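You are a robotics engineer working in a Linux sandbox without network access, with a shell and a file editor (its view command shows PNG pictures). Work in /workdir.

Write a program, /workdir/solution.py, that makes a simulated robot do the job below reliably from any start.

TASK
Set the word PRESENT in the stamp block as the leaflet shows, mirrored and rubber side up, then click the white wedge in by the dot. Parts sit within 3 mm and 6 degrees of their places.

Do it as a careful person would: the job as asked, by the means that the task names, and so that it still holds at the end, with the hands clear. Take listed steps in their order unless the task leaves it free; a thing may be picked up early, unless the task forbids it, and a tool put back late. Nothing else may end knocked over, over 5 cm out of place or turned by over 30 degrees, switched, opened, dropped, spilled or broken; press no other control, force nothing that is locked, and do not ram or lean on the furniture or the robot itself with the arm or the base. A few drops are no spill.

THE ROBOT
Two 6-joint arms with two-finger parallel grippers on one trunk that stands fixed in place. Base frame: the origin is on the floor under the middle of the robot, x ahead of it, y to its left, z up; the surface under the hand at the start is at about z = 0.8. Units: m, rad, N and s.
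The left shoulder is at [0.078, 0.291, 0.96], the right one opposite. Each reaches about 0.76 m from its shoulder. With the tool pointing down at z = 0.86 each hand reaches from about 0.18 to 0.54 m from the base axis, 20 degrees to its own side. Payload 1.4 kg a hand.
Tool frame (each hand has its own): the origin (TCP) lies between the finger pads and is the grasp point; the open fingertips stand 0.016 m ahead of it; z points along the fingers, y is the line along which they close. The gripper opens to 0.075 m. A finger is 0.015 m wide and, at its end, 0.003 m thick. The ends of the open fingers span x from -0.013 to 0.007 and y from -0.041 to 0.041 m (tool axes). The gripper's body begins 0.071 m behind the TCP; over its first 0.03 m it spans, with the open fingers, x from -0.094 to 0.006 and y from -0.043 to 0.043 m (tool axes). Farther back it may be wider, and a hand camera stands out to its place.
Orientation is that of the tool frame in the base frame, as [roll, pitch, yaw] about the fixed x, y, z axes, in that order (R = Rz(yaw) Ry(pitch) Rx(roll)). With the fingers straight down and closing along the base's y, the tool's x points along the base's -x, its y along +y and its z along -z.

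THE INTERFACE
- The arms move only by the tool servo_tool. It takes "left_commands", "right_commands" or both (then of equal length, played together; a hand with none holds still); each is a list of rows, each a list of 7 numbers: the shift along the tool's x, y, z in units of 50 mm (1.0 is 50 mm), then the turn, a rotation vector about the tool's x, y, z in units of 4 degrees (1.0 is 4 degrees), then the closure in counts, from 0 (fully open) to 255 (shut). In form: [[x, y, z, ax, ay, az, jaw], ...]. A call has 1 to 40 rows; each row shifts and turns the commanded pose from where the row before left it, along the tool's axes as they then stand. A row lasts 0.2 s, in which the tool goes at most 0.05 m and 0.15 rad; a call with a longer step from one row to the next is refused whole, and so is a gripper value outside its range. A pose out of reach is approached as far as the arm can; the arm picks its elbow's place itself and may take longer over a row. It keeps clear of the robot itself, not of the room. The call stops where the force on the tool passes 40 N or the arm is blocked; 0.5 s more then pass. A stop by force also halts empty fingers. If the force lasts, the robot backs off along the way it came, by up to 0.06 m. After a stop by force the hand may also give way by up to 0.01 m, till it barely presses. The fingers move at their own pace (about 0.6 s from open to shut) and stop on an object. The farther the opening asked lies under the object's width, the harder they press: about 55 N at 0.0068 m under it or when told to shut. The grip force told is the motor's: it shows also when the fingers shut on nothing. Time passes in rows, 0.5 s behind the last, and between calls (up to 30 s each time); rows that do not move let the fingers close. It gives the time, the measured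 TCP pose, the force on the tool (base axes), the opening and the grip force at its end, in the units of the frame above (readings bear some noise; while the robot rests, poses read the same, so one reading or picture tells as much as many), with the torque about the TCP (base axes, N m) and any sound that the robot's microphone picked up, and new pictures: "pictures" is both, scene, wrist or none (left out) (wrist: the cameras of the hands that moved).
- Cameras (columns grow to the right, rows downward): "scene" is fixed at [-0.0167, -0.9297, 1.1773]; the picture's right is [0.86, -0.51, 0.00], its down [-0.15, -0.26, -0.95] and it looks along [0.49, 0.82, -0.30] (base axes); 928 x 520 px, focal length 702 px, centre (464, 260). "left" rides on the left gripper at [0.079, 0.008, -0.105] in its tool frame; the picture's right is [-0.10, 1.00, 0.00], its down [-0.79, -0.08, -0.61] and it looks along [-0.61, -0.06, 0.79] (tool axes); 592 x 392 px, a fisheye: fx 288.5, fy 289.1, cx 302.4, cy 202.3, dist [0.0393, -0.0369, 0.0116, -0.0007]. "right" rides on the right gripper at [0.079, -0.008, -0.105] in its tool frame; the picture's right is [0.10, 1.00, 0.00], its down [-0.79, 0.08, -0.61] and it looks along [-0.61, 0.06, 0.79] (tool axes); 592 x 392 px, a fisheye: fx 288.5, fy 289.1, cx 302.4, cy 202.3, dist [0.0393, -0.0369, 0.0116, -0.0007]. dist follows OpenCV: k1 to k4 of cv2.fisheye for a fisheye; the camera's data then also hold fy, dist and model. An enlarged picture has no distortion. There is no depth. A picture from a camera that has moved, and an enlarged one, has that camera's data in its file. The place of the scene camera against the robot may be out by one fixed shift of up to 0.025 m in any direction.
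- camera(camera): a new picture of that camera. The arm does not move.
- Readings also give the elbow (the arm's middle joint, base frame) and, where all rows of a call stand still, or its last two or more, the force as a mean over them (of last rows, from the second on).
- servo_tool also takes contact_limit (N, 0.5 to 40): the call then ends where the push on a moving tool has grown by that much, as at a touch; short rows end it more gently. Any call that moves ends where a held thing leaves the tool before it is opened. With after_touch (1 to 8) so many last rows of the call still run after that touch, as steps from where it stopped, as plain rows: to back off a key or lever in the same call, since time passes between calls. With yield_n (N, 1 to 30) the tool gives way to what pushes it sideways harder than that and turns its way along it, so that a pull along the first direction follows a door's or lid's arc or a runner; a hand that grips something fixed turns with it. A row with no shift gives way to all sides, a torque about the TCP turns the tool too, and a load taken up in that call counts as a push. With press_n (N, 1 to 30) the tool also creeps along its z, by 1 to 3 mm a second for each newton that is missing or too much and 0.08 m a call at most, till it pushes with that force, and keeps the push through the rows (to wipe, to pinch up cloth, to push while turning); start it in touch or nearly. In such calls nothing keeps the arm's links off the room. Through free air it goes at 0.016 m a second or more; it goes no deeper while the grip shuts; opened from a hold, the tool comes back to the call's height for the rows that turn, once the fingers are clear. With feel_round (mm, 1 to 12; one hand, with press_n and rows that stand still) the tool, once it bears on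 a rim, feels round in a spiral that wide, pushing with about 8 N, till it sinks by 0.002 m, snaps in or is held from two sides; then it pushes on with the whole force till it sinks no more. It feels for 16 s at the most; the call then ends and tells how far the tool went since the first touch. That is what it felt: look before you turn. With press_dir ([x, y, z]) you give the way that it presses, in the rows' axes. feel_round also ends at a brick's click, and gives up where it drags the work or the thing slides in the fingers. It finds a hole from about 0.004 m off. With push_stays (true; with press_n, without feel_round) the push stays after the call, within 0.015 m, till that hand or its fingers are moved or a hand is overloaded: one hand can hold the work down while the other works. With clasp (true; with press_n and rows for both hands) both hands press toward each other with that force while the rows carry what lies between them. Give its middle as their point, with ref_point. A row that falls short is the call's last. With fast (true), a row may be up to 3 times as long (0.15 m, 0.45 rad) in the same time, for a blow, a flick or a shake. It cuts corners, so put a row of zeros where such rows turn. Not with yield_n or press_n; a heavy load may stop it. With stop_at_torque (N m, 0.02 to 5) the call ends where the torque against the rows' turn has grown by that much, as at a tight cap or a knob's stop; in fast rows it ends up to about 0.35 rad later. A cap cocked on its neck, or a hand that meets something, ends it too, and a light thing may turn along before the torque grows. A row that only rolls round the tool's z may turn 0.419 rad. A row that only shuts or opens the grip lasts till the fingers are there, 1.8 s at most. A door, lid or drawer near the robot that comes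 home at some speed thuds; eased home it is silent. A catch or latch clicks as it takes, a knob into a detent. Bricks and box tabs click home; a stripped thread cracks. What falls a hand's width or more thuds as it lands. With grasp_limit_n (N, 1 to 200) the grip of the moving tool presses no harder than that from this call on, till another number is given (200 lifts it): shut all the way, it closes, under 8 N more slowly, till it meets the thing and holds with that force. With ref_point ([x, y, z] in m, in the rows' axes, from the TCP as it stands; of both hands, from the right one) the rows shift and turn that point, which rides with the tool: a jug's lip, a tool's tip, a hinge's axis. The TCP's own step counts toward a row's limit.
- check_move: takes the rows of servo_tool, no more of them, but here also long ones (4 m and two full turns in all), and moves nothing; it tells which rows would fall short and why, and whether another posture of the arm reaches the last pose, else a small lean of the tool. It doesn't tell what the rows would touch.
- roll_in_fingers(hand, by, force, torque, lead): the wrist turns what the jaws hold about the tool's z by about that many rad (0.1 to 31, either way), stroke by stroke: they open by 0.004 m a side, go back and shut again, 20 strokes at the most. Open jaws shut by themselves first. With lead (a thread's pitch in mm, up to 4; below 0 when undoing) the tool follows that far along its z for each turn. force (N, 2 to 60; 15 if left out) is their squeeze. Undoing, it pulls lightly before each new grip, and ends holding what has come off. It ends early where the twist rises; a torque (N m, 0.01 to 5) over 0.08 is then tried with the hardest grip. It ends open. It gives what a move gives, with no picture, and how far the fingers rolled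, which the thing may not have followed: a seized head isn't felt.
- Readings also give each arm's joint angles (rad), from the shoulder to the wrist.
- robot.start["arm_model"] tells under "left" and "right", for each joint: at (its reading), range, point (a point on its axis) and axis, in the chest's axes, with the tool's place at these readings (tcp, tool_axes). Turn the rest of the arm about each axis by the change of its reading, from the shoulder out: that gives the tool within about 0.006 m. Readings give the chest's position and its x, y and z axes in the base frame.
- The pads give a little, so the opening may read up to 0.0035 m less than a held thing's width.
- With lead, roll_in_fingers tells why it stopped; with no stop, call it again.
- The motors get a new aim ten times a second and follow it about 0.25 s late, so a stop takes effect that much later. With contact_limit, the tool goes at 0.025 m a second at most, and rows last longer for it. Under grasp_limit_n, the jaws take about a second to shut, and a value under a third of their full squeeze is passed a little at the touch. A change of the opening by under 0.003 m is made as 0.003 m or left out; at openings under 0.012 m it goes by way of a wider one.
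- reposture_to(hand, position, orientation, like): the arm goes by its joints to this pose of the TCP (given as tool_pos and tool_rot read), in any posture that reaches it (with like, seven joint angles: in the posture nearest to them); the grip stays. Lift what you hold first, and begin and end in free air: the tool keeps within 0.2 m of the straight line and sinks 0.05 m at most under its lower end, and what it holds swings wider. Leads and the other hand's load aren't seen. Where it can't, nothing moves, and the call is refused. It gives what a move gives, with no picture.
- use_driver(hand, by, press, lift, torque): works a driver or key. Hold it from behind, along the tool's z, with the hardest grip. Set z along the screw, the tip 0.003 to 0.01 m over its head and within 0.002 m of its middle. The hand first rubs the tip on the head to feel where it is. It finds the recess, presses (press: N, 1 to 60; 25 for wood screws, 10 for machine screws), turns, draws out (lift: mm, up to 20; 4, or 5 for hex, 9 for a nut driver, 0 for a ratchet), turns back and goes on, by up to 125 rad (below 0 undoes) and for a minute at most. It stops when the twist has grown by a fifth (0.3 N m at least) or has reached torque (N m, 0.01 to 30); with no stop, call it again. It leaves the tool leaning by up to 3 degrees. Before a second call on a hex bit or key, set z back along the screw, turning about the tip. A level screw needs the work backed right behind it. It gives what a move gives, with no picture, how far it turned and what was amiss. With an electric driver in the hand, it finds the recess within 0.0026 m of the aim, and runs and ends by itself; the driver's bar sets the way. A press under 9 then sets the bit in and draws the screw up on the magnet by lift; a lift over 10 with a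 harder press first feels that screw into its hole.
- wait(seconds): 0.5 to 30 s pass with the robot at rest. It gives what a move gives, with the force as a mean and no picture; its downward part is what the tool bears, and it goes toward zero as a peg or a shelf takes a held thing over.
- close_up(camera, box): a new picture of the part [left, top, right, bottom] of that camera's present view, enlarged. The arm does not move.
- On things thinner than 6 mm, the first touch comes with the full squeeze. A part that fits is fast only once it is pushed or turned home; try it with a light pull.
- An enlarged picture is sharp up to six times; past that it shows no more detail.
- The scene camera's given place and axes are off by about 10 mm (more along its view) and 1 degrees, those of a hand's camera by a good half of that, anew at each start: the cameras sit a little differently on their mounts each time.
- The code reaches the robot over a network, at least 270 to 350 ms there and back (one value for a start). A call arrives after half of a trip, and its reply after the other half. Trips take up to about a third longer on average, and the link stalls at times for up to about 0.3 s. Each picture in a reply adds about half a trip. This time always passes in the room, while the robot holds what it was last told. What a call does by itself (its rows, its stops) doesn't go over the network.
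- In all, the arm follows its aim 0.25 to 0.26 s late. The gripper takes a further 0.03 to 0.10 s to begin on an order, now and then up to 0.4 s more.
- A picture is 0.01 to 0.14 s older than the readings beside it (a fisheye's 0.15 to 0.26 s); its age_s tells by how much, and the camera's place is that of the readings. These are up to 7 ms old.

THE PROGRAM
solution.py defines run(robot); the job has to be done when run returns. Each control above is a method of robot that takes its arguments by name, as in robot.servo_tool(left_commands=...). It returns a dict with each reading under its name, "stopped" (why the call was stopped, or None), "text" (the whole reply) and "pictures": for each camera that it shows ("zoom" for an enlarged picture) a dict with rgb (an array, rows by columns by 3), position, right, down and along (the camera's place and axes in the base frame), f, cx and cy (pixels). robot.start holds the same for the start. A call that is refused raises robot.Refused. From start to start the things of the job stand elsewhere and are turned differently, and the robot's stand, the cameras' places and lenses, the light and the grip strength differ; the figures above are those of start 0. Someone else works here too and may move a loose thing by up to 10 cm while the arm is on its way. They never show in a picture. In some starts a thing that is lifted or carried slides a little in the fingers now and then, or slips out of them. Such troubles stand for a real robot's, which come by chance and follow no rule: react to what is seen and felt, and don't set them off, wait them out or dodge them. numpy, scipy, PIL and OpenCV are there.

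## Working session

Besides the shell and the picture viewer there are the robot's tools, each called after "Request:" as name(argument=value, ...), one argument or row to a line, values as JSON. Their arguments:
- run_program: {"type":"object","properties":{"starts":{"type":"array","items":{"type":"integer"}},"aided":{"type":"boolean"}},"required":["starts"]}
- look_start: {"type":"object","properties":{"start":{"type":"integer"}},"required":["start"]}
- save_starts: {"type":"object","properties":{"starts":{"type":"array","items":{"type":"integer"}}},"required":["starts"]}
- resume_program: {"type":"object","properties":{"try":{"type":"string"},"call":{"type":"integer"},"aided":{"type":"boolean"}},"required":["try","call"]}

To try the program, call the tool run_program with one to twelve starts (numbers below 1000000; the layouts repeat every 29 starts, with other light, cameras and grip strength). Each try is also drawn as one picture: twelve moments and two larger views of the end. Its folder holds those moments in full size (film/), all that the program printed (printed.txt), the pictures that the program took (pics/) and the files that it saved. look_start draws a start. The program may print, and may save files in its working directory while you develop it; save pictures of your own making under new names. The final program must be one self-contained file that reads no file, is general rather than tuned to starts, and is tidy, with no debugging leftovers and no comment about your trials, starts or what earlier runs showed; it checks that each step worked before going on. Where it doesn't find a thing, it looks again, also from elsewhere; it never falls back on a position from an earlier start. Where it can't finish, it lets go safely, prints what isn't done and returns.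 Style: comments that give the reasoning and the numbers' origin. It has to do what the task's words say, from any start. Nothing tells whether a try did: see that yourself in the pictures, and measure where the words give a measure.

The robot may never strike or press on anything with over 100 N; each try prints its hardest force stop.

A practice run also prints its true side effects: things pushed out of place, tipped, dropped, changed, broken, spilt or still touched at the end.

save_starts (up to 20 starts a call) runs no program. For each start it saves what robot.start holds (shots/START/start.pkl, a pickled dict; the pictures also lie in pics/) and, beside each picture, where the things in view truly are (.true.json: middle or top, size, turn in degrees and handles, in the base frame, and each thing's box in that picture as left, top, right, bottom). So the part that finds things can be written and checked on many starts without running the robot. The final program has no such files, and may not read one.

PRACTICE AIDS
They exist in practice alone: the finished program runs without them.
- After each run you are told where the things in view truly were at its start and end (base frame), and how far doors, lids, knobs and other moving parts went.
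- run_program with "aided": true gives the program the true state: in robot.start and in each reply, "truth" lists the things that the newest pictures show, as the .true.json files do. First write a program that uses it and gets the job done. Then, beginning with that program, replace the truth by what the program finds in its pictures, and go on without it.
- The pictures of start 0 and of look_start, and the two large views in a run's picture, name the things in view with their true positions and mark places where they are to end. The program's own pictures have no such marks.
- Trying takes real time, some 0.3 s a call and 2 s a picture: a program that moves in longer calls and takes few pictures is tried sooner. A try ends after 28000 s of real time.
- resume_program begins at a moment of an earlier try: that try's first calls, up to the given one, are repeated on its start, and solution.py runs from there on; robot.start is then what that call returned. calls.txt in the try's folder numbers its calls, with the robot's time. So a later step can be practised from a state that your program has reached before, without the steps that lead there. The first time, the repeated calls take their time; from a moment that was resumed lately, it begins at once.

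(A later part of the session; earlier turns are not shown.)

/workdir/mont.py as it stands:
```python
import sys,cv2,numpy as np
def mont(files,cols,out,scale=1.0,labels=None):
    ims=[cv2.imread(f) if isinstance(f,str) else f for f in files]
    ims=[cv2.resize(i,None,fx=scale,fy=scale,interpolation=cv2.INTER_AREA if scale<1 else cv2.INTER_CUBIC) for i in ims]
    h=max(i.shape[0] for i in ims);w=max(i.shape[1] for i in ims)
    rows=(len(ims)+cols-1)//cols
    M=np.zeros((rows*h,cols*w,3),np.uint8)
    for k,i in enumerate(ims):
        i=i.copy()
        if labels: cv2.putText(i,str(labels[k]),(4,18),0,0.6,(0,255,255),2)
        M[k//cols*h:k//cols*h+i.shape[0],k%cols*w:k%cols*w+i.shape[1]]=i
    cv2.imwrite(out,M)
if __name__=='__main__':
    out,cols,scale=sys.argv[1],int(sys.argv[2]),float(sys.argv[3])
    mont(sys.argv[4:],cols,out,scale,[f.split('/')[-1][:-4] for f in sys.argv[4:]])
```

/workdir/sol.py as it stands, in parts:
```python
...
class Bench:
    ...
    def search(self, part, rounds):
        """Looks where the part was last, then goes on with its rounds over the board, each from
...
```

View /workdir/m1.png

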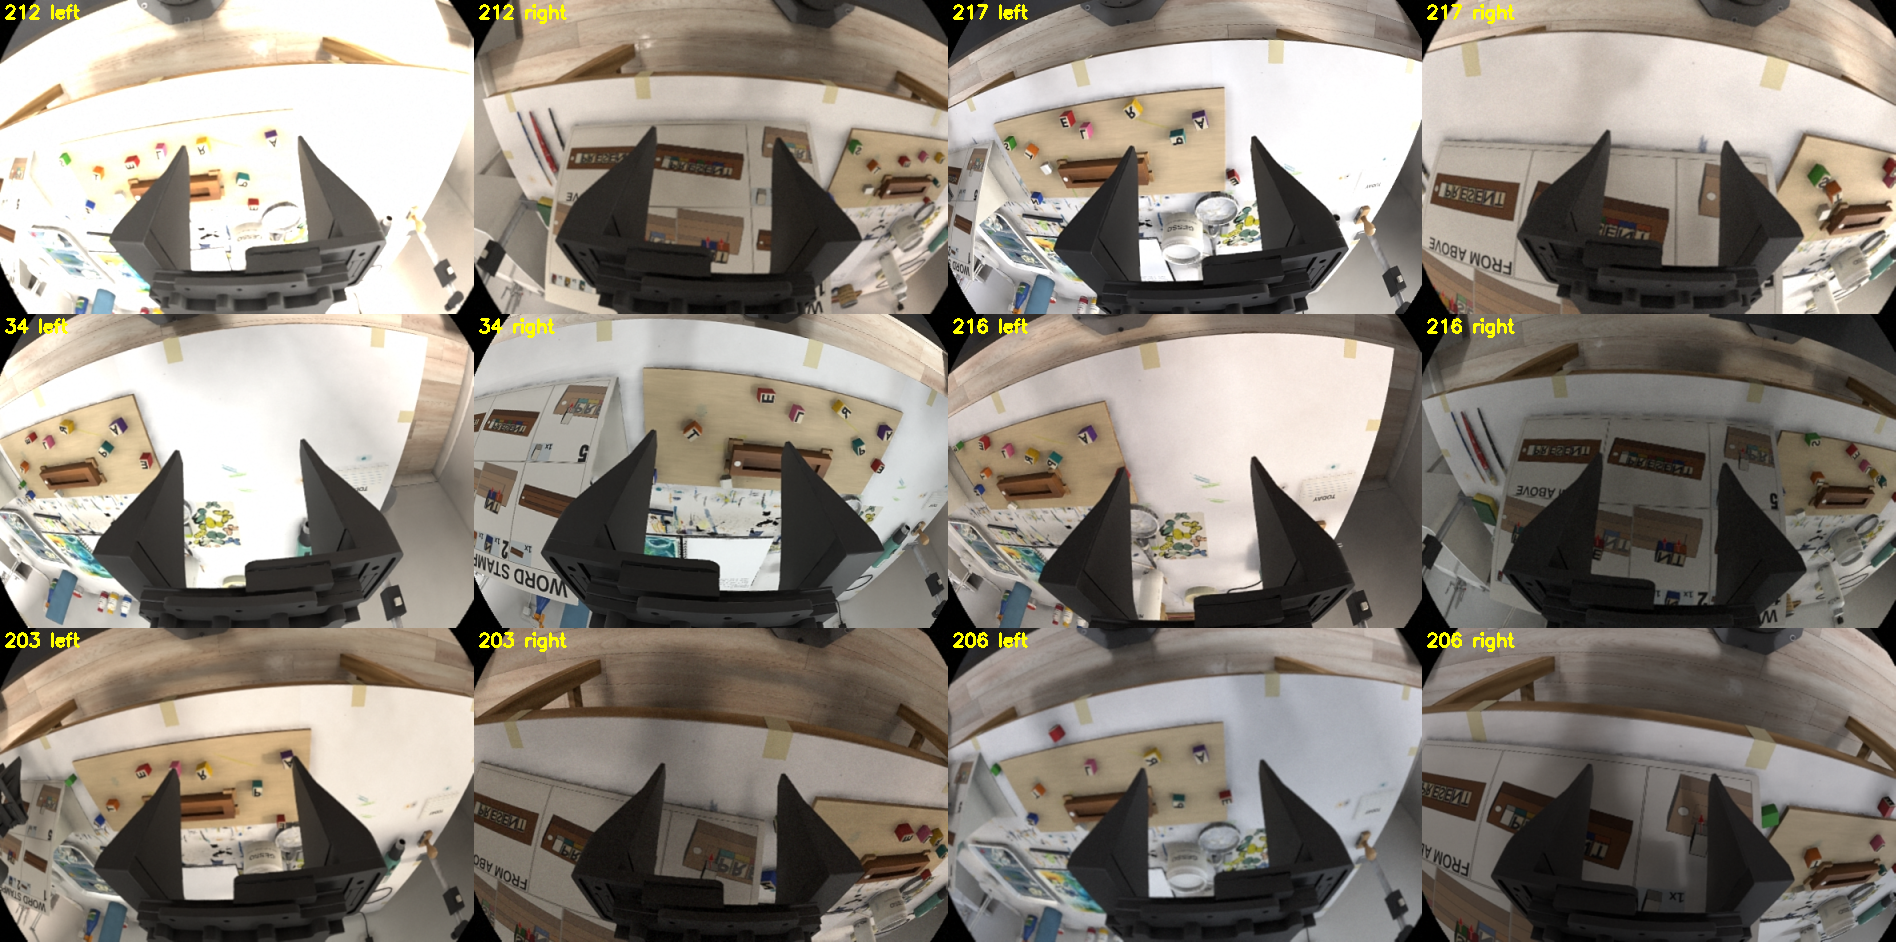

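```bash
cd /workdir && cat > e2.py <<'E'
import glob,cv2,numpy as np,re
np.set_printoptions(suppress=True,linewidth=150)
seen={}
for f in sorted(glob.glob('runs/*/pics/000_left.png')+glob.glob('shots/*/pics/000_left.png')):
    n=int(re.search(r'(?:start|shots/)(\d+)',f).group(1))
    seen[n]=f
rows=[]
for n,f in sorted(seen.items()):
    r=[n]
    for c in ('left','right'):
        im=cv2.imread(f.replace('left',c)).astype(float)
        a=np.median(np.vstack([im[290:320,175:200].reshape(-1,3),im[290:320,440:465].reshape(-1,3)]),0)
        r+=[a.mean()]
    rows.append(r)
rows=np.array(rows)
for k in (1,2):
    o=np.argsort(rows[:,k]); print([(int(rows[i,0]),int(rows[i,k])) for i in o])
E
python3 e2.py; cat src/8_plan.py
```

```text
[(121, 22), (119, 23), (2, 24), (115, 24), (27, 24), (58, 26), (49, 27), (5, 28), (54, 28), (216, 28), (100, 28), (109, 28), (30, 28), (122, 29), (101, 29), (1, 29), (108, 29), (103, 29), (16, 29), (112, 30), (12, 30), (14, 30), (43, 31), (23, 31), (11, 31), (8, 31), (208, 31), (201, 31), (15, 32), (203, 32), (10, 32), (37, 32), (110, 32), (0, 33), (40, 33), (28, 33), (102, 33), (22, 33), (214, 33), (202, 34), (213, 34), (209, 34), (104, 34), (19, 34), (18, 34), (117, 35), (111, 35), (217, 35), (215, 35), (6, 35), (4, 36), (204, 36), (207, 36), (118, 36), (205, 37), (7, 37), (106, 38), (120, 38), (206, 38), (46, 38), (25, 38), (114, 39), (105, 39), (20, 39), (116, 39), (210, 39), (9, 40), (107, 40), (38, 40), (26, 40), (200, 40), (218, 41), (13, 41), (29, 41), (33, 41), (211, 42), (24, 43), (21, 47), (219, 47), (3, 48), (34, 49), (17, 56), (113, 83), (212, 86)]
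[(216, 19), (213, 22), (203, 23), (107, 23), (116, 23), (49, 25), (206, 26), (109, 26), (100, 27), (14, 28), (208, 28), (214, 28), (101, 28), (27, 28), (119, 28), (118, 29), (30, 29), (20, 29), (115, 29), (43, 29), (58, 30), (215, 30), (111, 30), (22, 30), (33, 30), (10, 30), (19, 30), (2, 31), (25, 31), (34, 32), (108, 32), (218, 32), (219, 33), (122, 33), (0, 33), (103, 33), (105, 33), (112, 34), (200, 34), (1, 34), (15, 34), (207, 34), (204, 35), (28, 35), (120, 35), (18, 36), (212, 36), (102, 36), (23, 36), (37, 37), (3, 37), (117, 37), (54, 38), (110, 38), (201, 38), (121, 38), (6, 38), (8, 38), (5, 38), (104, 39), (210, 39), (217, 39), (21, 39), (16, 40), (113, 40), (17, 40), (38, 40), (11, 41), (12, 41), (13, 42), (211, 42), (29, 42), (9, 44), (209, 44), (205, 45), (4, 46), (106, 46), (46, 47), (114, 48), (7, 48), (40, 49), (24, 49), (26, 50), (202, 75)]
# ---------------------------------------------------------------------------------------------
# Planning grasps
# ---------------------------------------------------------------------------------------------

GRASP_STEP = rad(5)
SPARE_OPENING = 0.016                              # 8 mm beside each finger on the way down
INSERT_DEPTH = 0.007                               # deep enough for the slot to guide a part that is let go
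INSERT_GAP = 0.007                                 # to its neighbour: along the slot, pictures may be 3 mm out
# Turns about the closing line, in grasp steps, from which a part let go still falls onto the face
# that was meant, and their costs. Even the wedge on its narrow foot tips over only at 20 degrees.
ASKEW = [(0, 0.0), (1, 0.3), (-1, 0.3), (2, 0.9), (-2, 0.9)]


class Grasps:
    """All the tool's orientations in a part's frame: the line that it closes along, which way
    round, and its turn about that line. Lines 0 to 2 are the part's axes; further ones serve to
    fetch it by its edges from where no hand can stand square to it."""

    def __init__(self, part, oblique):
        turns, widths = [], []
        for line in [*np.eye(3), *oblique]:
            z = unit(np.cross(line, np.eye(3)[np.abs(line).argmin()]))
            about = Rotation.from_rotvec(np.outer(np.arange(72) * GRASP_STEP, line)).as_matrix()
            turns += [about @ np.c_[np.cross(y, z), y, z] for y in (line, -line)]
            widths.append(np.ptp(part.skin @ line))
        self.turns, self.widths = np.vstack(turns), np.array(widths)
        self.lines = np.repeat(np.arange(len(widths)), 144)


def tilt_of(R):
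    """How far the fingers lean toward the camera's side, in degrees."""
    return np.degrees(np.arctan2(-R[..., 2, 0], -R[..., 2, 2]))


def usable(R):
    """Whether the tool may stand so by the table: beyond -40 degrees its heel touches, beyond 55
    its camera. Nor may its fingers close more steeply than on a part that leans."""
    return (np.abs(tilt_of(R) - 7.5) < 48) & (np.abs(R[..., 2, 1]) < 0.75)


def overhang(part, T, tool):
    """How far the fingers stand out past a part in the slot toward its neighbour, counting them
    as high as that one's body reaches."""
    edges = apply(tool, np.vstack([segment((0.006, 0, 0.0165), (0.007, 0, -0.012), 0.001),
                                   segment((-0.006, 0, 0.0165), (-0.027, 0, -0.012), 0.001)])[:, :3])
    return np.where(edges[..., 2] < 0.013, edges[..., 1], -1).max(-1) - apply(T, part.skin)[..., 1].max(-1)


def grasp_pose(part, T, turn, width, start=None):
    """The tool's pose, turned as given in the part's frame, that takes a part at T by its top
    11 mm or so; and how far the fingertips then reach below that top. The pads start over the
    part's middle, or at start (part's frame), and are drawn up from there."""
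    heights = apply(T, part.skin)[..., 2]
    top, bottom = heights.max(-1), heights.min(-1)
    tips = np.vstack([(TIP + [0, y, 0]) * [1, s, 1] for s in (1, -1) for y in (width / 2, (width + SPARE_OPENING) / 2)])
    tool = T @ pose(turn, turn @ [0.002, 0, -0.01] if start is None else start)
    corners = apply(tool, tips)
    under = np.max([ground(corners + offset) for offset in grid((-0.002, 0.002), (-0.002, 0.002), [0])], 0)
    wanted = bottom + np.clip(top - bottom - 0.011, 0, 0.012)
    # The tips stay 3.5 mm off the ground, or just 2 where a part stands out little from the slot.
    under += np.clip(top[..., None] - under - 0.007, 0.002, 0.0035)
    rise = np.maximum(wanted - corners[..., 2].min(-1), (under - corners[..., 2]).max(-1)).clip(0)
    upward = UP - tool[..., :3, 1] * tool[..., 2:3, 1]             # within the plane between the fingers
    tool[..., :3, 3] += upward * (rise / upward[..., 2])[..., None]
    # In the slot they keep to the part's free side: its neighbour is as wide, and would catch them.
    across = (ground(T[..., :3, 3]) == SLOT_Z) & (np.abs(tool[..., 0, 1]) > 0.9)
    if across.any():
        tool[..., 1, 3] -= across * np.clip(overhang(part, T, tool) + 0.001, 0, 0.005)
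    return tool, top - corners[..., 2].min(-1) - rise


def grasp_costs(hand, part, grasps, poses, room):
    """The cost of each grasp for a part at each of the poses."""
    R = poses[:, None, :3, :3] @ grasps.turns
    costs = np.full(R.shape[:2], np.inf)
    for line, width in enumerate(grasps.widths):
        which, grasp = np.nonzero(usable(R) & (grasps.lines == line))
        if len(which):
            tools, depth = grasp_pose(part, poses[which], grasps.turns[grasp], width)
            blind = hidden((tools @ hand.mount)[:, :3, 3], poses[which, :3, 3], [room.sheet], 0.004)
            costs[which, grasp] = (hand.strain(tools, room, width + SPARE_OPENING) + 1.5 * blind
                                   + np.where(depth > 0.0035, 2.5 * ramp(depth, 0.01, 0.0035) ** 2, np.inf)
                                   + 0.3 * ramp(np.abs(tilt_of(tools[:, :3, :3])), 15, 50) ** 2
                                   + 4 * np.abs(tools[:, 2, 1]) + 0.5 * (line == 2) + 1.5 * (line > 2))
    return costs


def slot_poses(part, y):
    """The part's poses in the slot: letter upright as seen from the robot, and for a part that is
    alike either way also half turned."""
    yaws = rad([-90, 90][:1 + part.symmetric])
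    return pose(rot(2, yaws), (0, y, part.half[2] - INSERT_DEPTH))


def insertion_strain(hand, part, goal, tools, room):
    """The camera must see the slot from above, so leaning toward it costs; as does each millimetre
    by which the fingers would meet the row before the part does."""
    return (hand.strain(tools, room, 2 * PART_Y + SPARE_OPENING, 0.035) + 3.5 * ramp(tilt_of(tools[:, :3, :3]), 15, 50)
            + 600 * overhang(part, goal, tools).clip(0))


def free_places(room, count=7):
    """Well-spread places on the board with the most room round them."""
    points = grid(np.arange(-0.11, 0.051, 0.01), np.arange(-0.2, 0.201, 0.01), [BOARD_Z])
    ring = np.vstack([[0, 0, 0]] + [rot(2, np.arange(12) * np.pi / 6) @ [r, 0, 0] for r in (0.012, 0.026, 0.04, 0.055)])
    blocked = room.gaps(points[:, None] + ring + 0.006 * UP) < 0.004
    radius = np.where(blocked, norm(ring, axis=1), 0.07).min(1) + 0.01 * (1 - blocked.mean(1))
    places = []
    while len(places) < count and radius.max() > 0.025:
        places.append(points[radius.argmax()])
        radius[norm(points - places[-1], axis=1) < 0.055] = 0
    return np.array(places).reshape(-1, 3)


def repeats(tried, hand, turns, angle=22):
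    """How many of the failed tries each of these orientations of a hand would about repeat."""
    cosines = [(np.einsum("gij,ij->g", turns, R) - 1) / 2 for other, R in tried if other is hand]
    return sum((cosine > np.cos(rad(angle)) for cosine in cosines), np.zeros(len(turns)))


class Plan:
    """The cheapest chain of grasps that takes a part from where it lies into the slot, by way of
    set-downs on free places of the board where one grasp does not do."""

    def __init__(self, hands, part, y, rooms):
        self.part, self.goals = part, slot_poses(part, y)
        level = rot(2, rad(np.arange(0, 180, 15)))[..., 0] @ part.pose[:3, :3]
        level = level[np.abs(level).max(1) < 0.98]
        grasps = Grasps(part, level)
        costs = [grasp_costs(hand, part, grasps, part.pose[None], room) for hand, room in zip(hands, rooms)]
        costs = np.reshape(costs, (len(hands), -1, 144)).min((0, 2))[3:]
        grasps = Grasps(part, level[np.argsort(costs)[:4]])        # the four best oblique lines are enough
        faces = [np.eye(3)]
        if part.pose[2, 2] < 0.8:                  # it needs turning over, maybe in two goes
            faces += [rot(axis, s * np.pi / 2) for axis in ((1, 0) if part.colour else (1,)) for s in (1, -1)]
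        if part.pose[2, 2] < -0.5:
            faces.append(rot(0, np.pi))
        turns = (rot(2, rad(np.arange(0, 360, 30)))[:, None] @ faces).reshape(-1, 3, 3)
        self.stops = part.settled(pose(turns, free_places(rooms[0])[:, None]).reshape(-1, 4, 4))

        take, put, insert = [], [], []
        for hand, room in zip(hands, rooms):
            costs = grasp_costs(hand, part, grasps, np.concatenate([self.stops, part.pose[None]]), room)
            take.append(costs)
            by_turn = costs[:-1].reshape(len(self.stops), -1, 72)
            put.append(np.min([np.roll(by_turn, k, 2) + extra for k, extra in ASKEW], 0).reshape(costs[:-1].shape))
            insert.append(np.full((len(self.goals), len(grasps.turns)), np.inf))
            ok = usable(grasps.turns) & (grasps.lines == 1)
            for goal, costs in zip(self.goals, insert[-1]):
                tools, _ = grasp_pose(part, goal, grasps.turns[ok], 2 * PART_Y)
                costs[ok] = insertion_strain(hand, part, goal, tools, room)
        take, put, by_goal = np.hstack(take), np.hstack(put), np.hstack(insert)
        insert = by_goal.min(0)

        # Each grasp costs 2. onward: the cost of going on with a grasp once the part is held in it.
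        onward = insert
        for _ in range(4):
            self.remaining = 2 + (take[:-1] + onward).min(1)
            onward = np.minimum(insert, (put + self.remaining[:, None]).min(0))
        total = take[-1] + onward

        turns = part.pose[:3, :3] @ grasps.turns
        total += 1.5 * np.concatenate([repeats(part.tried, hand, turns) for hand in hands])
        for _ in range(20):                        # the cheapest grasp to which a way leads
            best = total.argmin()
            if not np.isfinite(total[best]):
                break
            which, grasp = divmod(best, len(grasps.turns))
            self.hand, self.turn, self.square = hands[which], grasps.turns[grasp], grasps.lines[grasp] < 3
            self.width = grasps.widths[grasps.lines[grasp]]
            # The fingers must also sit right on the part for the way that it will stand next.
            after = (self.goals[by_goal[:, best].argmin()] if onward[best] == insert[best]
                     else self.stops[(put[:, best] + self.remaining).argmin()])
            self.start = (inv(after) @ grasp_pose(part, after, self.turn, self.width)[0])[:3, 3]
            hand, opening = self.hand, self.width + SPARE_OPENING
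            self.approach = hand.way_out(self.tool(), 0.03, rooms[which], opening)
            if hand.route(hand.solve(pose(p=self.approach) @ self.tool()), rooms[which], opening, 0.006):
                log("plan", part.name, "%.2f" % total[best], hand.side, self.turn[:, 1], "tilt %.0f" % tilt_of(self.tool()[:3, :3]), self.approach * 1e3)
                return
            total[np.concatenate([repeats([(hand, turns[grasp])], other, turns, 12) for other in hands]) > 0] = np.inf
        raise Setback(f"no grasp reaches the {part.name}")

    def tool(self):
        """The tool's pose for the first grasp, from the part's latest pose."""
        return grasp_pose(self.part, self.part.pose, self.turn, self.width, self.start)[0]

    def destination(self, held, room):
        """For the part as it truly sits in the hand: the cost of going on, whether that is straight
        into the slot, and the pose to bring it to."""
        direct = [np.inf]
        if abs(held[1, 1]) > 0.97:                 # held by the faces that meet the slot's walls
            direct = insertion_strain(self.hand, self.part, self.goals, self.goals @ inv(held), room)
        # The next grasp would not come out just as planned either, so this one is let off a little.
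        options = [(np.min(direct) - 1, True, self.goals[np.argmin(direct)])]
        for k, extra in ASKEW:
            turned = inv(held)[:3, :3] @ rot(1, k * GRASP_STEP) @ held[:3, :3]
            poses = self.part.settled(self.stops @ pose(turned))
            tools = poses @ inv(held)
            ok = np.flatnonzero(usable(tools[:, :3, :3]) & np.isfinite(self.remaining))
            if len(ok):
                costs = self.hand.strain(tools[ok], room, self.width + 0.012) + extra + self.remaining[ok]
                options.append((costs.min(), False, poses[ok[costs.argmin()]]))
        return min(options, key=lambda option: option[0])
```

```bash
cd /workdir && sed -n 222,385p src/9_job.py; sed -n 1,60p src/2_things.py
```

```text
        the wedge, or any stamp seen from straight above."""
        colours = sorted({part.colour for part in self.parts if part.lost and part.colour}) + [None]
        for colour, places in colour_spots(view, colours, self.solids()).items():
            for place in places:
                parts = [part for part in self.parts
                         if part.lost and colour in (None, part.colour) and self.is_open(part, place)]
                if parts:
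                    self.adopt(parts, self.hand.enlarge(view, place, 0.075), [place], least)

    def comb(self, view, point, board_too):
        """On the table's white paper the wedge shows by faint edges alone, and only in close-ups.
        So these are taken tile by tile, from a point outward."""
        tiles = TILES[(board_too | (ground(TILES) == TABLE_Z)) & view.sees(TILES, self.solids())]
        for tile in sorted(tiles, key=lambda tile: norm(tile - point)):
            if self.wedge.lost and norm(tile - point) < 0.125:
                self.adopt([self.wedge], self.hand.enlarge(view, tile, 0.085), [tile], radius=29)

    def search(self, part, rounds):
        """Looks where the part was last, then goes on with its rounds over the board, each from
        other sides than those before. Tells whether something like the part has turned up."""
        def found_at(x, y, distance, seen_from, thorough):
            point = np.array([x, y, BOARD_Z])
            self.go_and_see(point, distance, seen_from=seen_from)
            view = self.look()
            if part.lost:
                self.examine(view, LIKELY if thorough else SURE)
            if part is self.wedge:
                self.comb(view, point, thorough)
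            return not part.lost

        if part.pose is not None and found_at(*part.pose[:2, 3], 0.23, [], True):
            return True
        for _ in range(rounds * len(SEARCH_PLACES)):
            done, k = divmod(len(part.sought), len(SEARCH_PLACES))
            if done > 1 and k == 0:                # it may have been ruled out wrongly, or taken for another
                self.ruled_out.clear()
                for other in self.parts:
                    other.lost = not other.seated
            try:
                distance = (0.22, 0.18, 0.28)[done % 3]
                if found_at(*SEARCH_PLACES[k], distance, part.sought[k::len(SEARCH_PLACES)], done > 0):
                    return True
            finally:
                part.sought.append((self.hand.tool @ self.hand.mount)[:3, 3])
        return False

    def inspect(self, part):
        """Finds how a part lies, in close-ups from as many sides as it takes to be sure."""
        zooms, earlier = [], []
        for _ in range(9):
            if part.lost:
                zooms, earlier = [], []
                if not self.search(part, 3):
                    raise Setback(f"the {part.name} was not found")
            before = part.pose[:3, 3]
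            wanted = unit(UP + 0.8 * part.pose[:3, 2] * bool(part.colour))
            self.go_and_see(before, 0.17, wanted, [zoom.eye for zoom in zooms], part)
            view = self.look()
            if norm(part.pose[:3, 3] - before) > 0.025:             # it has turned up elsewhere
                zooms, earlier = [], []
                continue
            zooms.append(self.hand.enlarge(view, part.pose[:3, 3], 0.075))
            solids = self.solids(part)
            found = locate(zooms[-1], part, part.pose[:3, 3], 14, solids)
            if earlier:                            # no two views agree to the millimetre, so each judges alone
                found = distinct(part, [(np.mean([locate_near(zoom, part, T, solids)[0] for zoom in zooms]), T)
                                        for _, T in found[:4] + earlier])
            (score, T), (rival, _) = found[:2]
            earlier = found[:3] * view.placed      # poses from an unplaced view may be a centimetre out
            log("inspect", part.name, self.hand.side, "%.2f rival %.2f" % (score, rival), describe(T, part), show(zooms[-1], part, T))
            if score > LIKELY:
                part.pose, part.detail, part.lost = T, zooms[-1].scale(T[:3, 3]), False
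            if score > SURE and (view.placed and score > rival + 0.08 or len(zooms) == 3):
                return
            if score < LIKELY or len(zooms) == 3:
                self.ruled_out.append((part.colour, before))
                part.lost = True
        raise Setback(f"the {part.name} could not be made out")


# ---------------------------------------------------------------------------------------------
# The job
# ---------------------------------------------------------------------------------------------

class Job(Bench):
    """Takes the parts to the slot, one after the other."""

    row_in_doubt = False                           # whether a hand may have upset it since the last look

    @property
    def clicked(self):
        return any(hand.clicked for hand in self.hands)

    # ----- Taking and putting down

    def check_place(self, part):
        """Refines a part's pose from where the hand stands, just before it is gripped."""
        before = part.pose
        view, solids = self.look(), self.solids(part)
        shown, _ = shown_edges(view, part, before, solids)
        if len(shown) < 30 or view.sees(apply(before, part.skin), solids).mean() < 0.5:
            log("check", part.name, "hidden")
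            return                                 # too little shows from here; the grip will tell
        zoom = self.hand.enlarge(view, before[:3, 3], 0.06)
        score, T = locate_near(zoom, part, before, solids)
        log("check", part.name, "%.2f" % score, "%.1f" % (difference(part, T, before) * 1e3), describe(T, part), show(zoom, part, T))
        if score < LIKELY:
            raise Setback(f"the {part.name} is not as it was")
        part.pose, part.lost = T, False

    def check_load(self):
        """Finds how the held part sits in the fingers now. False if the picture does not tell."""
        hand = self.hand
        part, held = hand.load
        view = self.look()
        if hand.is_empty():
            raise Setback(f"the {part.name} has slipped out")
        zoom = hand.enlarge(view, (hand.tool @ held)[:3, 3], 0.06)
        score, now = locate_held(zoom, part, hand.tool, held, self.solids(part))
        log("load", part.name, "%.2f" % score, ((now - held)[:3, 3] * 1e3).round(1), (untwist(now @ inv(held))[4] * 1e3).round(), describe(hand.tool @ now, part), show(zoom, part, hand.tool @ now))
        if score > 0.45:
            hand.load = (part, now)
        return score > 0.45

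    def check_room(self, tool, part=None, load=None):
        """Makes sure that the hand still fits at a pose: things may have been moved meanwhile."""
        hand = self.hand
        q = hand.solve(tool)
        opening = hand.opening if hand.load else hand.jaw
        if joint_room(q) < -0.02 or hand.clearances(q, self.room(part), opening, load).min() < -0.004:
            raise Setback("the hand no longer fits where it was to go")

    def pick(self, part):
        """Takes the part with the first grasp of the best plan for it, and gives that plan."""
        plan = Plan(self.hands, part, self.entry_of(part), [self.room(part, hand) for hand in self.hands])
        hand = plan.hand
        part.tried.append((hand, plan.tool()[:3, :3]))
        self.use(hand)
        hand.jaw = plan.width + SPARE_OPENING
        hand.travel(hand.solve(pose(p=plan.approach) @ plan.tool()), self.room())
        self.check_place(part)
        self.check_room(plan.tool(), part)
        hand.straight(pose(p=0.75 * plan.approach) @ plan.tool())
        hand.straight(plan.tool())
        self.check_place(part)
        hand.settle(plan.tool(), 0.002)
        hand.set_jaw(0.0)
        log("grip", part.name, "%.1f of %.1f" % (hand.opening * 1e3, plan.width * 1e3), hand.reply[hand.side + "_grip_force"])
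        # The pads centre the part, and turn its faces parallel to them unless they hold it by its
        # edges. They give by up to 3.5 mm.
        held = inv(hand.tool) @ part.pose
        held[1, 3] = 0
        side = 2 * part.half[np.abs(held[1, :3]).argmax()]
        if not (side if plan.square else 2 * part.half.min()) - 0.0045 < hand.opening < plan.width + 0.002:
            raise Setback(f"the grip on the {part.name} missed")
        if plan.square or hand.opening < side + 0.001:
            held = flattened(held, np.array([0, 1, 0]))
        hand.load, part.pose = (part, held), None
        hand.rise(0.03, self.room())
        self.check_load()
        part.tried.clear()
        return plan

    def release(self):
# ---------------------------------------------------------------------------------------------
# The things, as measured in close-ups
# ---------------------------------------------------------------------------------------------

BLOCK_X, BLOCK_Y = 0.025, 0.0875                  # half sizes
SLOT_X, SLOT_Y, SLOT_Z = 0.0116, 0.0686, -0.009   # half sizes, and the floor
BOARD_MID, BOARD_X, BOARD_Y, BOARD_Z = -0.03, 0.105, 0.23, -0.024
TABLE_Z = -0.033
DOT_Y, DOT_RADIUS = -0.078, 0.0052
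CLEAT_X, CLEAT_Y, CLEAT_Z = 0.033, 0.096, -0.016  # the cleats round the block's corners
PART_Y = 0.011                                    # every part is 22 mm across the slot

# Colour as hue (degrees) and saturation in the plane of View.chroma.
COLOURS = {"orange": (62, 1.36), "blue": (250, 0.82), "red": (31, 1.17), "green": (137, 0.74),
           "yellow": (80, 1.42), "teal": (202, 0.69), "pink": (11, 0.69), "purple": (316, 0.51)}
BOARD_CHROMA = np.array([0.095, 0.247])

# The rubber letters seen from above, hence mirrored: loops of x, y in tenths of a millimetre.
GLYPHS = {
    "T": ["-67,85 67,85 67,55 17,55 17,-85 -17,-85 -17,55 -67,55"],
    "N": ["-84,85 -48,85 -48,-25 54,85 84,85 84,-85 48,-85 48,25 -54,-85 -84,-85"],
    "E": ["-56,85 59,85 59,-85 -59,-85 -59,-55 18,-55 18,-15 -54,-15 -54,15 18,15 18,55 -56,55"],
    "S": ["-9,86 -32,80 -46,71 -46,34 -21,50 -6,55 12,51 17,41 10,29 -26,7 -45,-10 -54,-38 -48,-59 "
          "-34,-75 -18,-83 4,-86 30,-80 52,-66 52,-24 31,-43 8,-54 -10,-51 -17,-38 -10,-25 28,-1 "
          "45,14 54,40 50,58 34,76 16,83"],
    "R": ["72,85 4,85 -13,78 -26,67 -35,51 -36,26 -31,11 -14,-6 -74,-85 -30,-85 6,-34 20,-21 36,-19 "
          "36,-85 72,-85", "36,53 36,16 20,16 6,22 1,34 5,46 18,53"],
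    "P": ["62,85 -8,85 -27,82 -43,75 -55,63 -63,45 -62,17 -54,2 -41,-9 -22,-15 24,-18 24,-85 62,-85",
          "22,52 22,16 -7,16 -17,20 -23,33 -18,47 -4,52"],
    "L": ["14,85 47,85 47,-85 -48,-85 -48,-53 14,-53"],
    "A": ["-10,85 10,85 78,-85 46,-85 27,-41 -27,-41 -46,-85 -78,-85", "0,32 13,-6 -13,-6"],
}

# The leaflet's order, from the slot's far end to the dot: letter, colour, width.
WORD = [("T", "orange", 0.018), ("N", "blue", 0.021), ("E", "red", 0.016), ("S", "green", 0.015),
        ("E", "red", 0.016), ("R", "yellow", 0.019), ("P", "teal", 0.017), ("wedge", None, 0.014)]
SPARES = [("L", "pink", 0.014), ("A", "purple", 0.020)]


def ground(points):
    """Height of the table, the board, the cleats or the block under the points."""
    x, y = np.abs(points[..., 0]), np.abs(points[..., 1])
    z = np.where((np.abs(points[..., 0] - BOARD_MID) < BOARD_X) & (y < BOARD_Y), BOARD_Z, TABLE_Z)
    z = np.where((x < CLEAT_X) & (y < CLEAT_Y) & (y > SLOT_Y) & (x > 0.008), CLEAT_Z, z)
    z = np.where((x < BLOCK_X) & (y < BLOCK_Y), 0.0, z)
    # The slot counts as a little larger, or a part seen slightly off in it would be put on its rim.
    return np.where((x < SLOT_X + 0.0012) & (y < SLOT_Y + 0.002), SLOT_Z, z)


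class Fixture:
    """The edges of the block and its board, against which every picture is placed."""

    def __init__(self):
        turn = np.arange(16) * np.pi / 8
        dot = np.c_[DOT_RADIUS * np.cos(turn), DOT_Y + DOT_RADIUS * np.sin(turn), np.full(16, 0.0008)]
        groups = {"rim": outline(rectangle(BLOCK_X, BLOCK_Y, 0), 0.003),
                  "foot": outline(rectangle(BLOCK_X, BLOCK_Y, BOARD_Z + 0.001), 0.004),
                  "slot": outline(rectangle(SLOT_X, SLOT_Y, 0), 0.003),
                  "floor": outline(rectangle(SLOT_X, SLOT_Y, SLOT_Z), 0.005),
                  "dot": outline(dot, 0.01),
```

Request:
save_starts(
  starts=[220,221,222,223,224,225,226,227,228,229,230,231,232,233,234,235,236,237,238,239],
)

```text
shots/220: start.pkl, pics/000_scene.true.json, pics/000_right.true.json, pics/000_left.true.json
shots/221: start.pkl, pics/000_scene.true.json, pics/000_right.true.json, pics/000_left.true.json
shots/222: start.pkl, pics/000_scene.true.json, pics/000_right.true.json, pics/000_left.true.json
shots/223: start.pkl, pics/000_scene.true.json, pics/000_right.true.json, pics/000_left.true.json
shots/224: start.pkl, pics/000_scene.true.json, pics/000_right.true.json, pics/000_left.true.json
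shots/225: start.pkl, pics/000_scene.true.json, pics/000_right.true.json, pics/000_left.true.json
shots/226: start.pkl, pics/000_scene.true.json, pics/000_right.true.json, pics/000_left.true.json
shots/227: start.pkl, pics/000_scene.true.json, pics/000_right.true.json, pics/000_left.true.json
shots/228: start.pkl, pics/000_scene.true.json, pics/000_right.true.json, pics/000_left.true.json
shots/229: start.pkl, pics/000_scene.true.json, pics/000_right.true.json, pics/000_left.true.json
shots/230: start.pkl, pics/000_scene.true.json, pics/000_right.true.json, pics/000_left.true.json
shots/231: start.pkl, pics/000_scene.true.json, pics/000_right.true.json, pics/000_left.true.json
shots/232: start.pkl, pics/000_scene.true.json, pics/000_right.true.json, pics/000_left.true.json
shots/233: start.pkl, pics/000_scene.true.json, pics/000_right.true.json, pics/000_left.true.json
shots/234: start.pkl, pics/000_scene.true.json, pics/000_right.true.json, pics/000_left.true.json
shots/235: start.pkl, pics/000_scene.true.json, pics/000_right.true.json, pics/000_left.true.json
shots/236: start.pkl, pics/000_scene.true.json, pics/000_right.true.json, pics/000_left.true.json
shots/237: start.pkl, pics/000_scene.true.json, pics/000_right.true.json, pics/000_left.true.json
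shots/238: start.pkl, pics/000_scene.true.json, pics/000_right.true.json, pics/000_left.true.json
shots/239: start.pkl, pics/000_scene.true.json, pics/000_right.true.json, pics/000_left.true.json
```

Request:
save_starts(
  starts=[240,241,242,243,244,245,246,247,248,249,250,251,252,253,254,255,256,257,258,259],
)

```text
shots/240: start.pkl, pics/000_scene.true.json, pics/000_right.true.json, pics/000_left.true.json
shots/241: start.pkl, pics/000_scene.true.json, pics/000_right.true.json, pics/000_left.true.json
shots/242: start.pkl, pics/000_scene.true.json, pics/000_right.true.json, pics/000_left.true.json
shots/243: start.pkl, pics/000_scene.true.json, pics/000_right.true.json, pics/000_left.true.json
shots/244: start.pkl, pics/000_scene.true.json, pics/000_right.true.json, pics/000_left.true.json
shots/245: start.pkl, pics/000_scene.true.json, pics/000_right.true.json, pics/000_left.true.json
shots/246: start.pkl, pics/000_scene.true.json, pics/000_right.true.json, pics/000_left.true.json
shots/247: start.pkl, pics/000_scene.true.json, pics/000_right.true.json, pics/000_left.true.json
shots/248: start.pkl, pics/000_scene.true.json, pics/000_right.true.json, pics/000_left.true.json
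shots/249: start.pkl, pics/000_scene.true.json, pics/000_right.true.json, pics/000_left.true.json
shots/250: start.pkl, pics/000_scene.true.json, pics/000_right.true.json, pics/000_left.true.json
shots/251: start.pkl, pics/000_scene.true.json, pics/000_right.true.json, pics/000_left.true.json
shots/252: start.pkl, pics/000_scene.true.json, pics/000_right.true.json, pics/000_left.true.json
shots/253: start.pkl, pics/000_scene.true.json, pics/000_right.true.json, pics/000_left.true.json
shots/254: start.pkl, pics/000_scene.true.json, pics/000_right.true.json, pics/000_left.true.json
shots/255: start.pkl, pics/000_scene.true.json, pics/000_right.true.json, pics/000_left.true.json
shots/256: start.pkl, pics/000_scene.true.json, pics/000_right.true.json, pics/000_left.true.json
shots/257: start.pkl, pics/000_scene.true.json, pics/000_right.true.json, pics/000_left.true.json
shots/258: start.pkl, pics/000_scene.true.json, pics/000_right.true.json, pics/000_left.true.json
shots/259: start.pkl, pics/000_scene.true.json, pics/000_right.true.json, pics/000_left.true.json
```

Request:
save_starts(
  starts=[260,261,262,263,264,265,266,267,268,269,270,271,272,273,274,275,276,277,278,279],
)

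```text
shots/260: start.pkl, pics/000_scene.true.json, pics/000_right.true.json, pics/000_left.true.json
shots/261: start.pkl, pics/000_scene.true.json, pics/000_right.true.json, pics/000_left.true.json
shots/262: start.pkl, pics/000_scene.true.json, pics/000_right.true.json, pics/000_left.true.json
shots/263: start.pkl, pics/000_scene.true.json, pics/000_right.true.json, pics/000_left.true.json
shots/264: start.pkl, pics/000_scene.true.json, pics/000_right.true.json, pics/000_left.true.json
shots/265: start.pkl, pics/000_scene.true.json, pics/000_right.true.json, pics/000_left.true.json
shots/266: start.pkl, pics/000_scene.true.json, pics/000_right.true.json, pics/000_left.true.json
shots/267: start.pkl, pics/000_scene.true.json, pics/000_right.true.json, pics/000_left.true.json
shots/268: start.pkl, pics/000_scene.true.json, pics/000_right.true.json, pics/000_left.true.json
shots/269: start.pkl, pics/000_scene.true.json, pics/000_right.true.json, pics/000_left.true.json
shots/270: start.pkl, pics/000_scene.true.json, pics/000_right.true.json, pics/000_left.true.json
shots/271: start.pkl, pics/000_scene.true.json, pics/000_right.true.json, pics/000_left.true.json
shots/272: start.pkl, pics/000_scene.true.json, pics/000_right.true.json, pics/000_left.true.json
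shots/273: start.pkl, pics/000_scene.true.json, pics/000_right.true.json, pics/000_left.true.json
shots/274: start.pkl, pics/000_scene.true.json, pics/000_right.true.json, pics/000_left.true.json
shots/275: start.pkl, pics/000_scene.true.json, pics/000_right.true.json, pics/000_left.true.json
shots/276: start.pkl, pics/000_scene.true.json, pics/000_right.true.json, pics/000_left.true.json
shots/277: start.pkl, pics/000_scene.true.json, pics/000_right.true.json, pics/000_left.true.json
shots/278: start.pkl, pics/000_scene.true.json, pics/000_right.true.json, pics/000_left.true.json
shots/279: start.pkl, pics/000_scene.true.json, pics/000_right.true.json, pics/000_left.true.json
```

Request:
save_starts(
  starts=[280,281,282,283,284,285,286,287,288,289,290,291,292,293,294,295,296,297,298,299],
)

```text
shots/280: start.pkl, pics/000_scene.true.json, pics/000_right.true.json, pics/000_left.true.json
shots/281: start.pkl, pics/000_scene.true.json, pics/000_right.true.json, pics/000_left.true.json
shots/282: start.pkl, pics/000_scene.true.json, pics/000_right.true.json, pics/000_left.true.json
shots/283: start.pkl, pics/000_scene.true.json, pics/000_right.true.json, pics/000_left.true.json
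shots/284: start.pkl, pics/000_scene.true.json, pics/000_right.true.json, pics/000_left.true.json
shots/285: start.pkl, pics/000_scene.true.json, pics/000_right.true.json, pics/000_left.true.json
shots/286: start.pkl, pics/000_scene.true.json, pics/000_right.true.json, pics/000_left.true.json
shots/287: start.pkl, pics/000_scene.true.json, pics/000_right.true.json, pics/000_left.true.json
shots/288: start.pkl, pics/000_scene.true.json, pics/000_right.true.json, pics/000_left.true.json
shots/289: start.pkl, pics/000_scene.true.json, pics/000_right.true.json, pics/000_left.true.json
shots/290: start.pkl, pics/000_scene.true.json, pics/000_right.true.json, pics/000_left.true.json
shots/291: start.pkl, pics/000_scene.true.json, pics/000_right.true.json, pics/000_left.true.json
shots/292: start.pkl, pics/000_scene.true.json, pics/000_right.true.json, pics/000_left.true.json
shots/293: start.pkl, pics/000_scene.true.json, pics/000_right.true.json, pics/000_left.true.json
shots/294: start.pkl, pics/000_scene.true.json, pics/000_right.true.json, pics/000_left.true.json
shots/295: start.pkl, pics/000_scene.true.json, pics/000_right.true.json, pics/000_left.true.json
shots/296: start.pkl, pics/000_scene.true.json, pics/000_right.true.json, pics/000_left.true.json
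shots/297: start.pkl, pics/000_scene.true.json, pics/000_right.true.json, pics/000_left.true.json
shots/298: start.pkl, pics/000_scene.true.json, pics/000_right.true.json, pics/000_left.true.json
shots/299: start.pkl, pics/000_scene.true.json, pics/000_right.true.json, pics/000_left.true.json
```

```bash
cd /workdir && cat > e1.py <<'E'
import glob,cv2,numpy as np,re
np.set_printoptions(suppress=True,linewidth=150)
seen={}
for f in sorted(glob.glob('runs/*/pics/000_left.png')+glob.glob('shots/*/pics/000_left.png')):
    n=int(re.search(r'(?:start|shots/)(\d+)',f).group(1))
    seen[n]=f
rows=[]
for n,f in sorted(seen.items()):
    r=[n]
    for c in ('left','right','scene'):
        im=cv2.imread(f.replace('left',c))
        g=im.min(2)
        r+=[(g>=250).mean(), np.percentile(im.mean(2),85)]
    rows.append(r)
rows=np.array(rows)
print(len(rows))
for k,c in ((1,'left'),(3,'right'),(5,'scene')):
    print(c,'clipped',[(int(r[0]),round(r[k],2)) for r in rows[np.argsort(-rows[:,k])][:10]])
    print(c,'dark',[(int(r[0]),int(r[k+1])) for r in rows[np.argsort(rows[:,k+1])][:8]])
E
python3 e1.py
```

```text
164
left clipped [(113, np.float64(0.55)), (212, np.float64(0.5)), (245, np.float64(0.29)), (238, np.float64(0.21)), (234, np.float64(0.19)), (34, np.float64(0.16)), (217, np.float64(0.14)), (38, np.float64(0.12)), (3, np.float64(0.11)), (268, np.float64(0.1))]
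left dark [(266, 146), (119, 146), (236, 147), (121, 153), (247, 153), (101, 154), (224, 156), (293, 161)]
right clipped [(4, np.float64(0.1)), (261, np.float64(0.07)), (233, np.float64(0.07)), (294, np.float64(0.06)), (205, np.float64(0.06)), (236, np.float64(0.04)), (26, np.float64(0.03)), (114, np.float64(0.03)), (9, np.float64(0.03)), (274, np.float64(0.02))]
right dark [(216, 122), (203, 138), (206, 139), (272, 141), (108, 141), (202, 143), (264, 147), (226, 147)]
scene clipped [(243, np.float64(0.23)), (278, np.float64(0.1)), (291, np.float64(0.06)), (285, np.float64(0.05)), (25, np.float64(0.04)), (254, np.float64(0.03)), (290, np.float64(0.03)), (292, np.float64(0.02)), (270, np.float64(0.02)), (105, np.float64(0.01))]
scene dark [(236, 139), (116, 140), (110, 141), (58, 144), (100, 149), (222, 151), (226, 152), (23, 154)]
```

```bash
cd /workdir && python3 - <<'E'
from mont import mont
import glob
fs=[];ls=[]
for n,c in ((245,'left'),(238,'left'),(234,'left'),(268,'left'),(261,'right'),(233,'right'),(294,'right'),(4,'right'),(243,'scene'),(278,'scene'),(212,'scene'),(266,'left')):
    f=(glob.glob(f'shots/{n}/pics/000_{c}.png')+glob.glob(f'runs/*_start{n}/pics/000_{c}.png'))[0]
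    import cv2
    im=cv2.imread(f)
    if c=='scene': im=cv2.resize(im,(592,332))
    fs.append(im); ls.append(f'{n} {c}')
mont(fs,4,'m1.png',0.8,ls)
E
```

```text
(no output)
```

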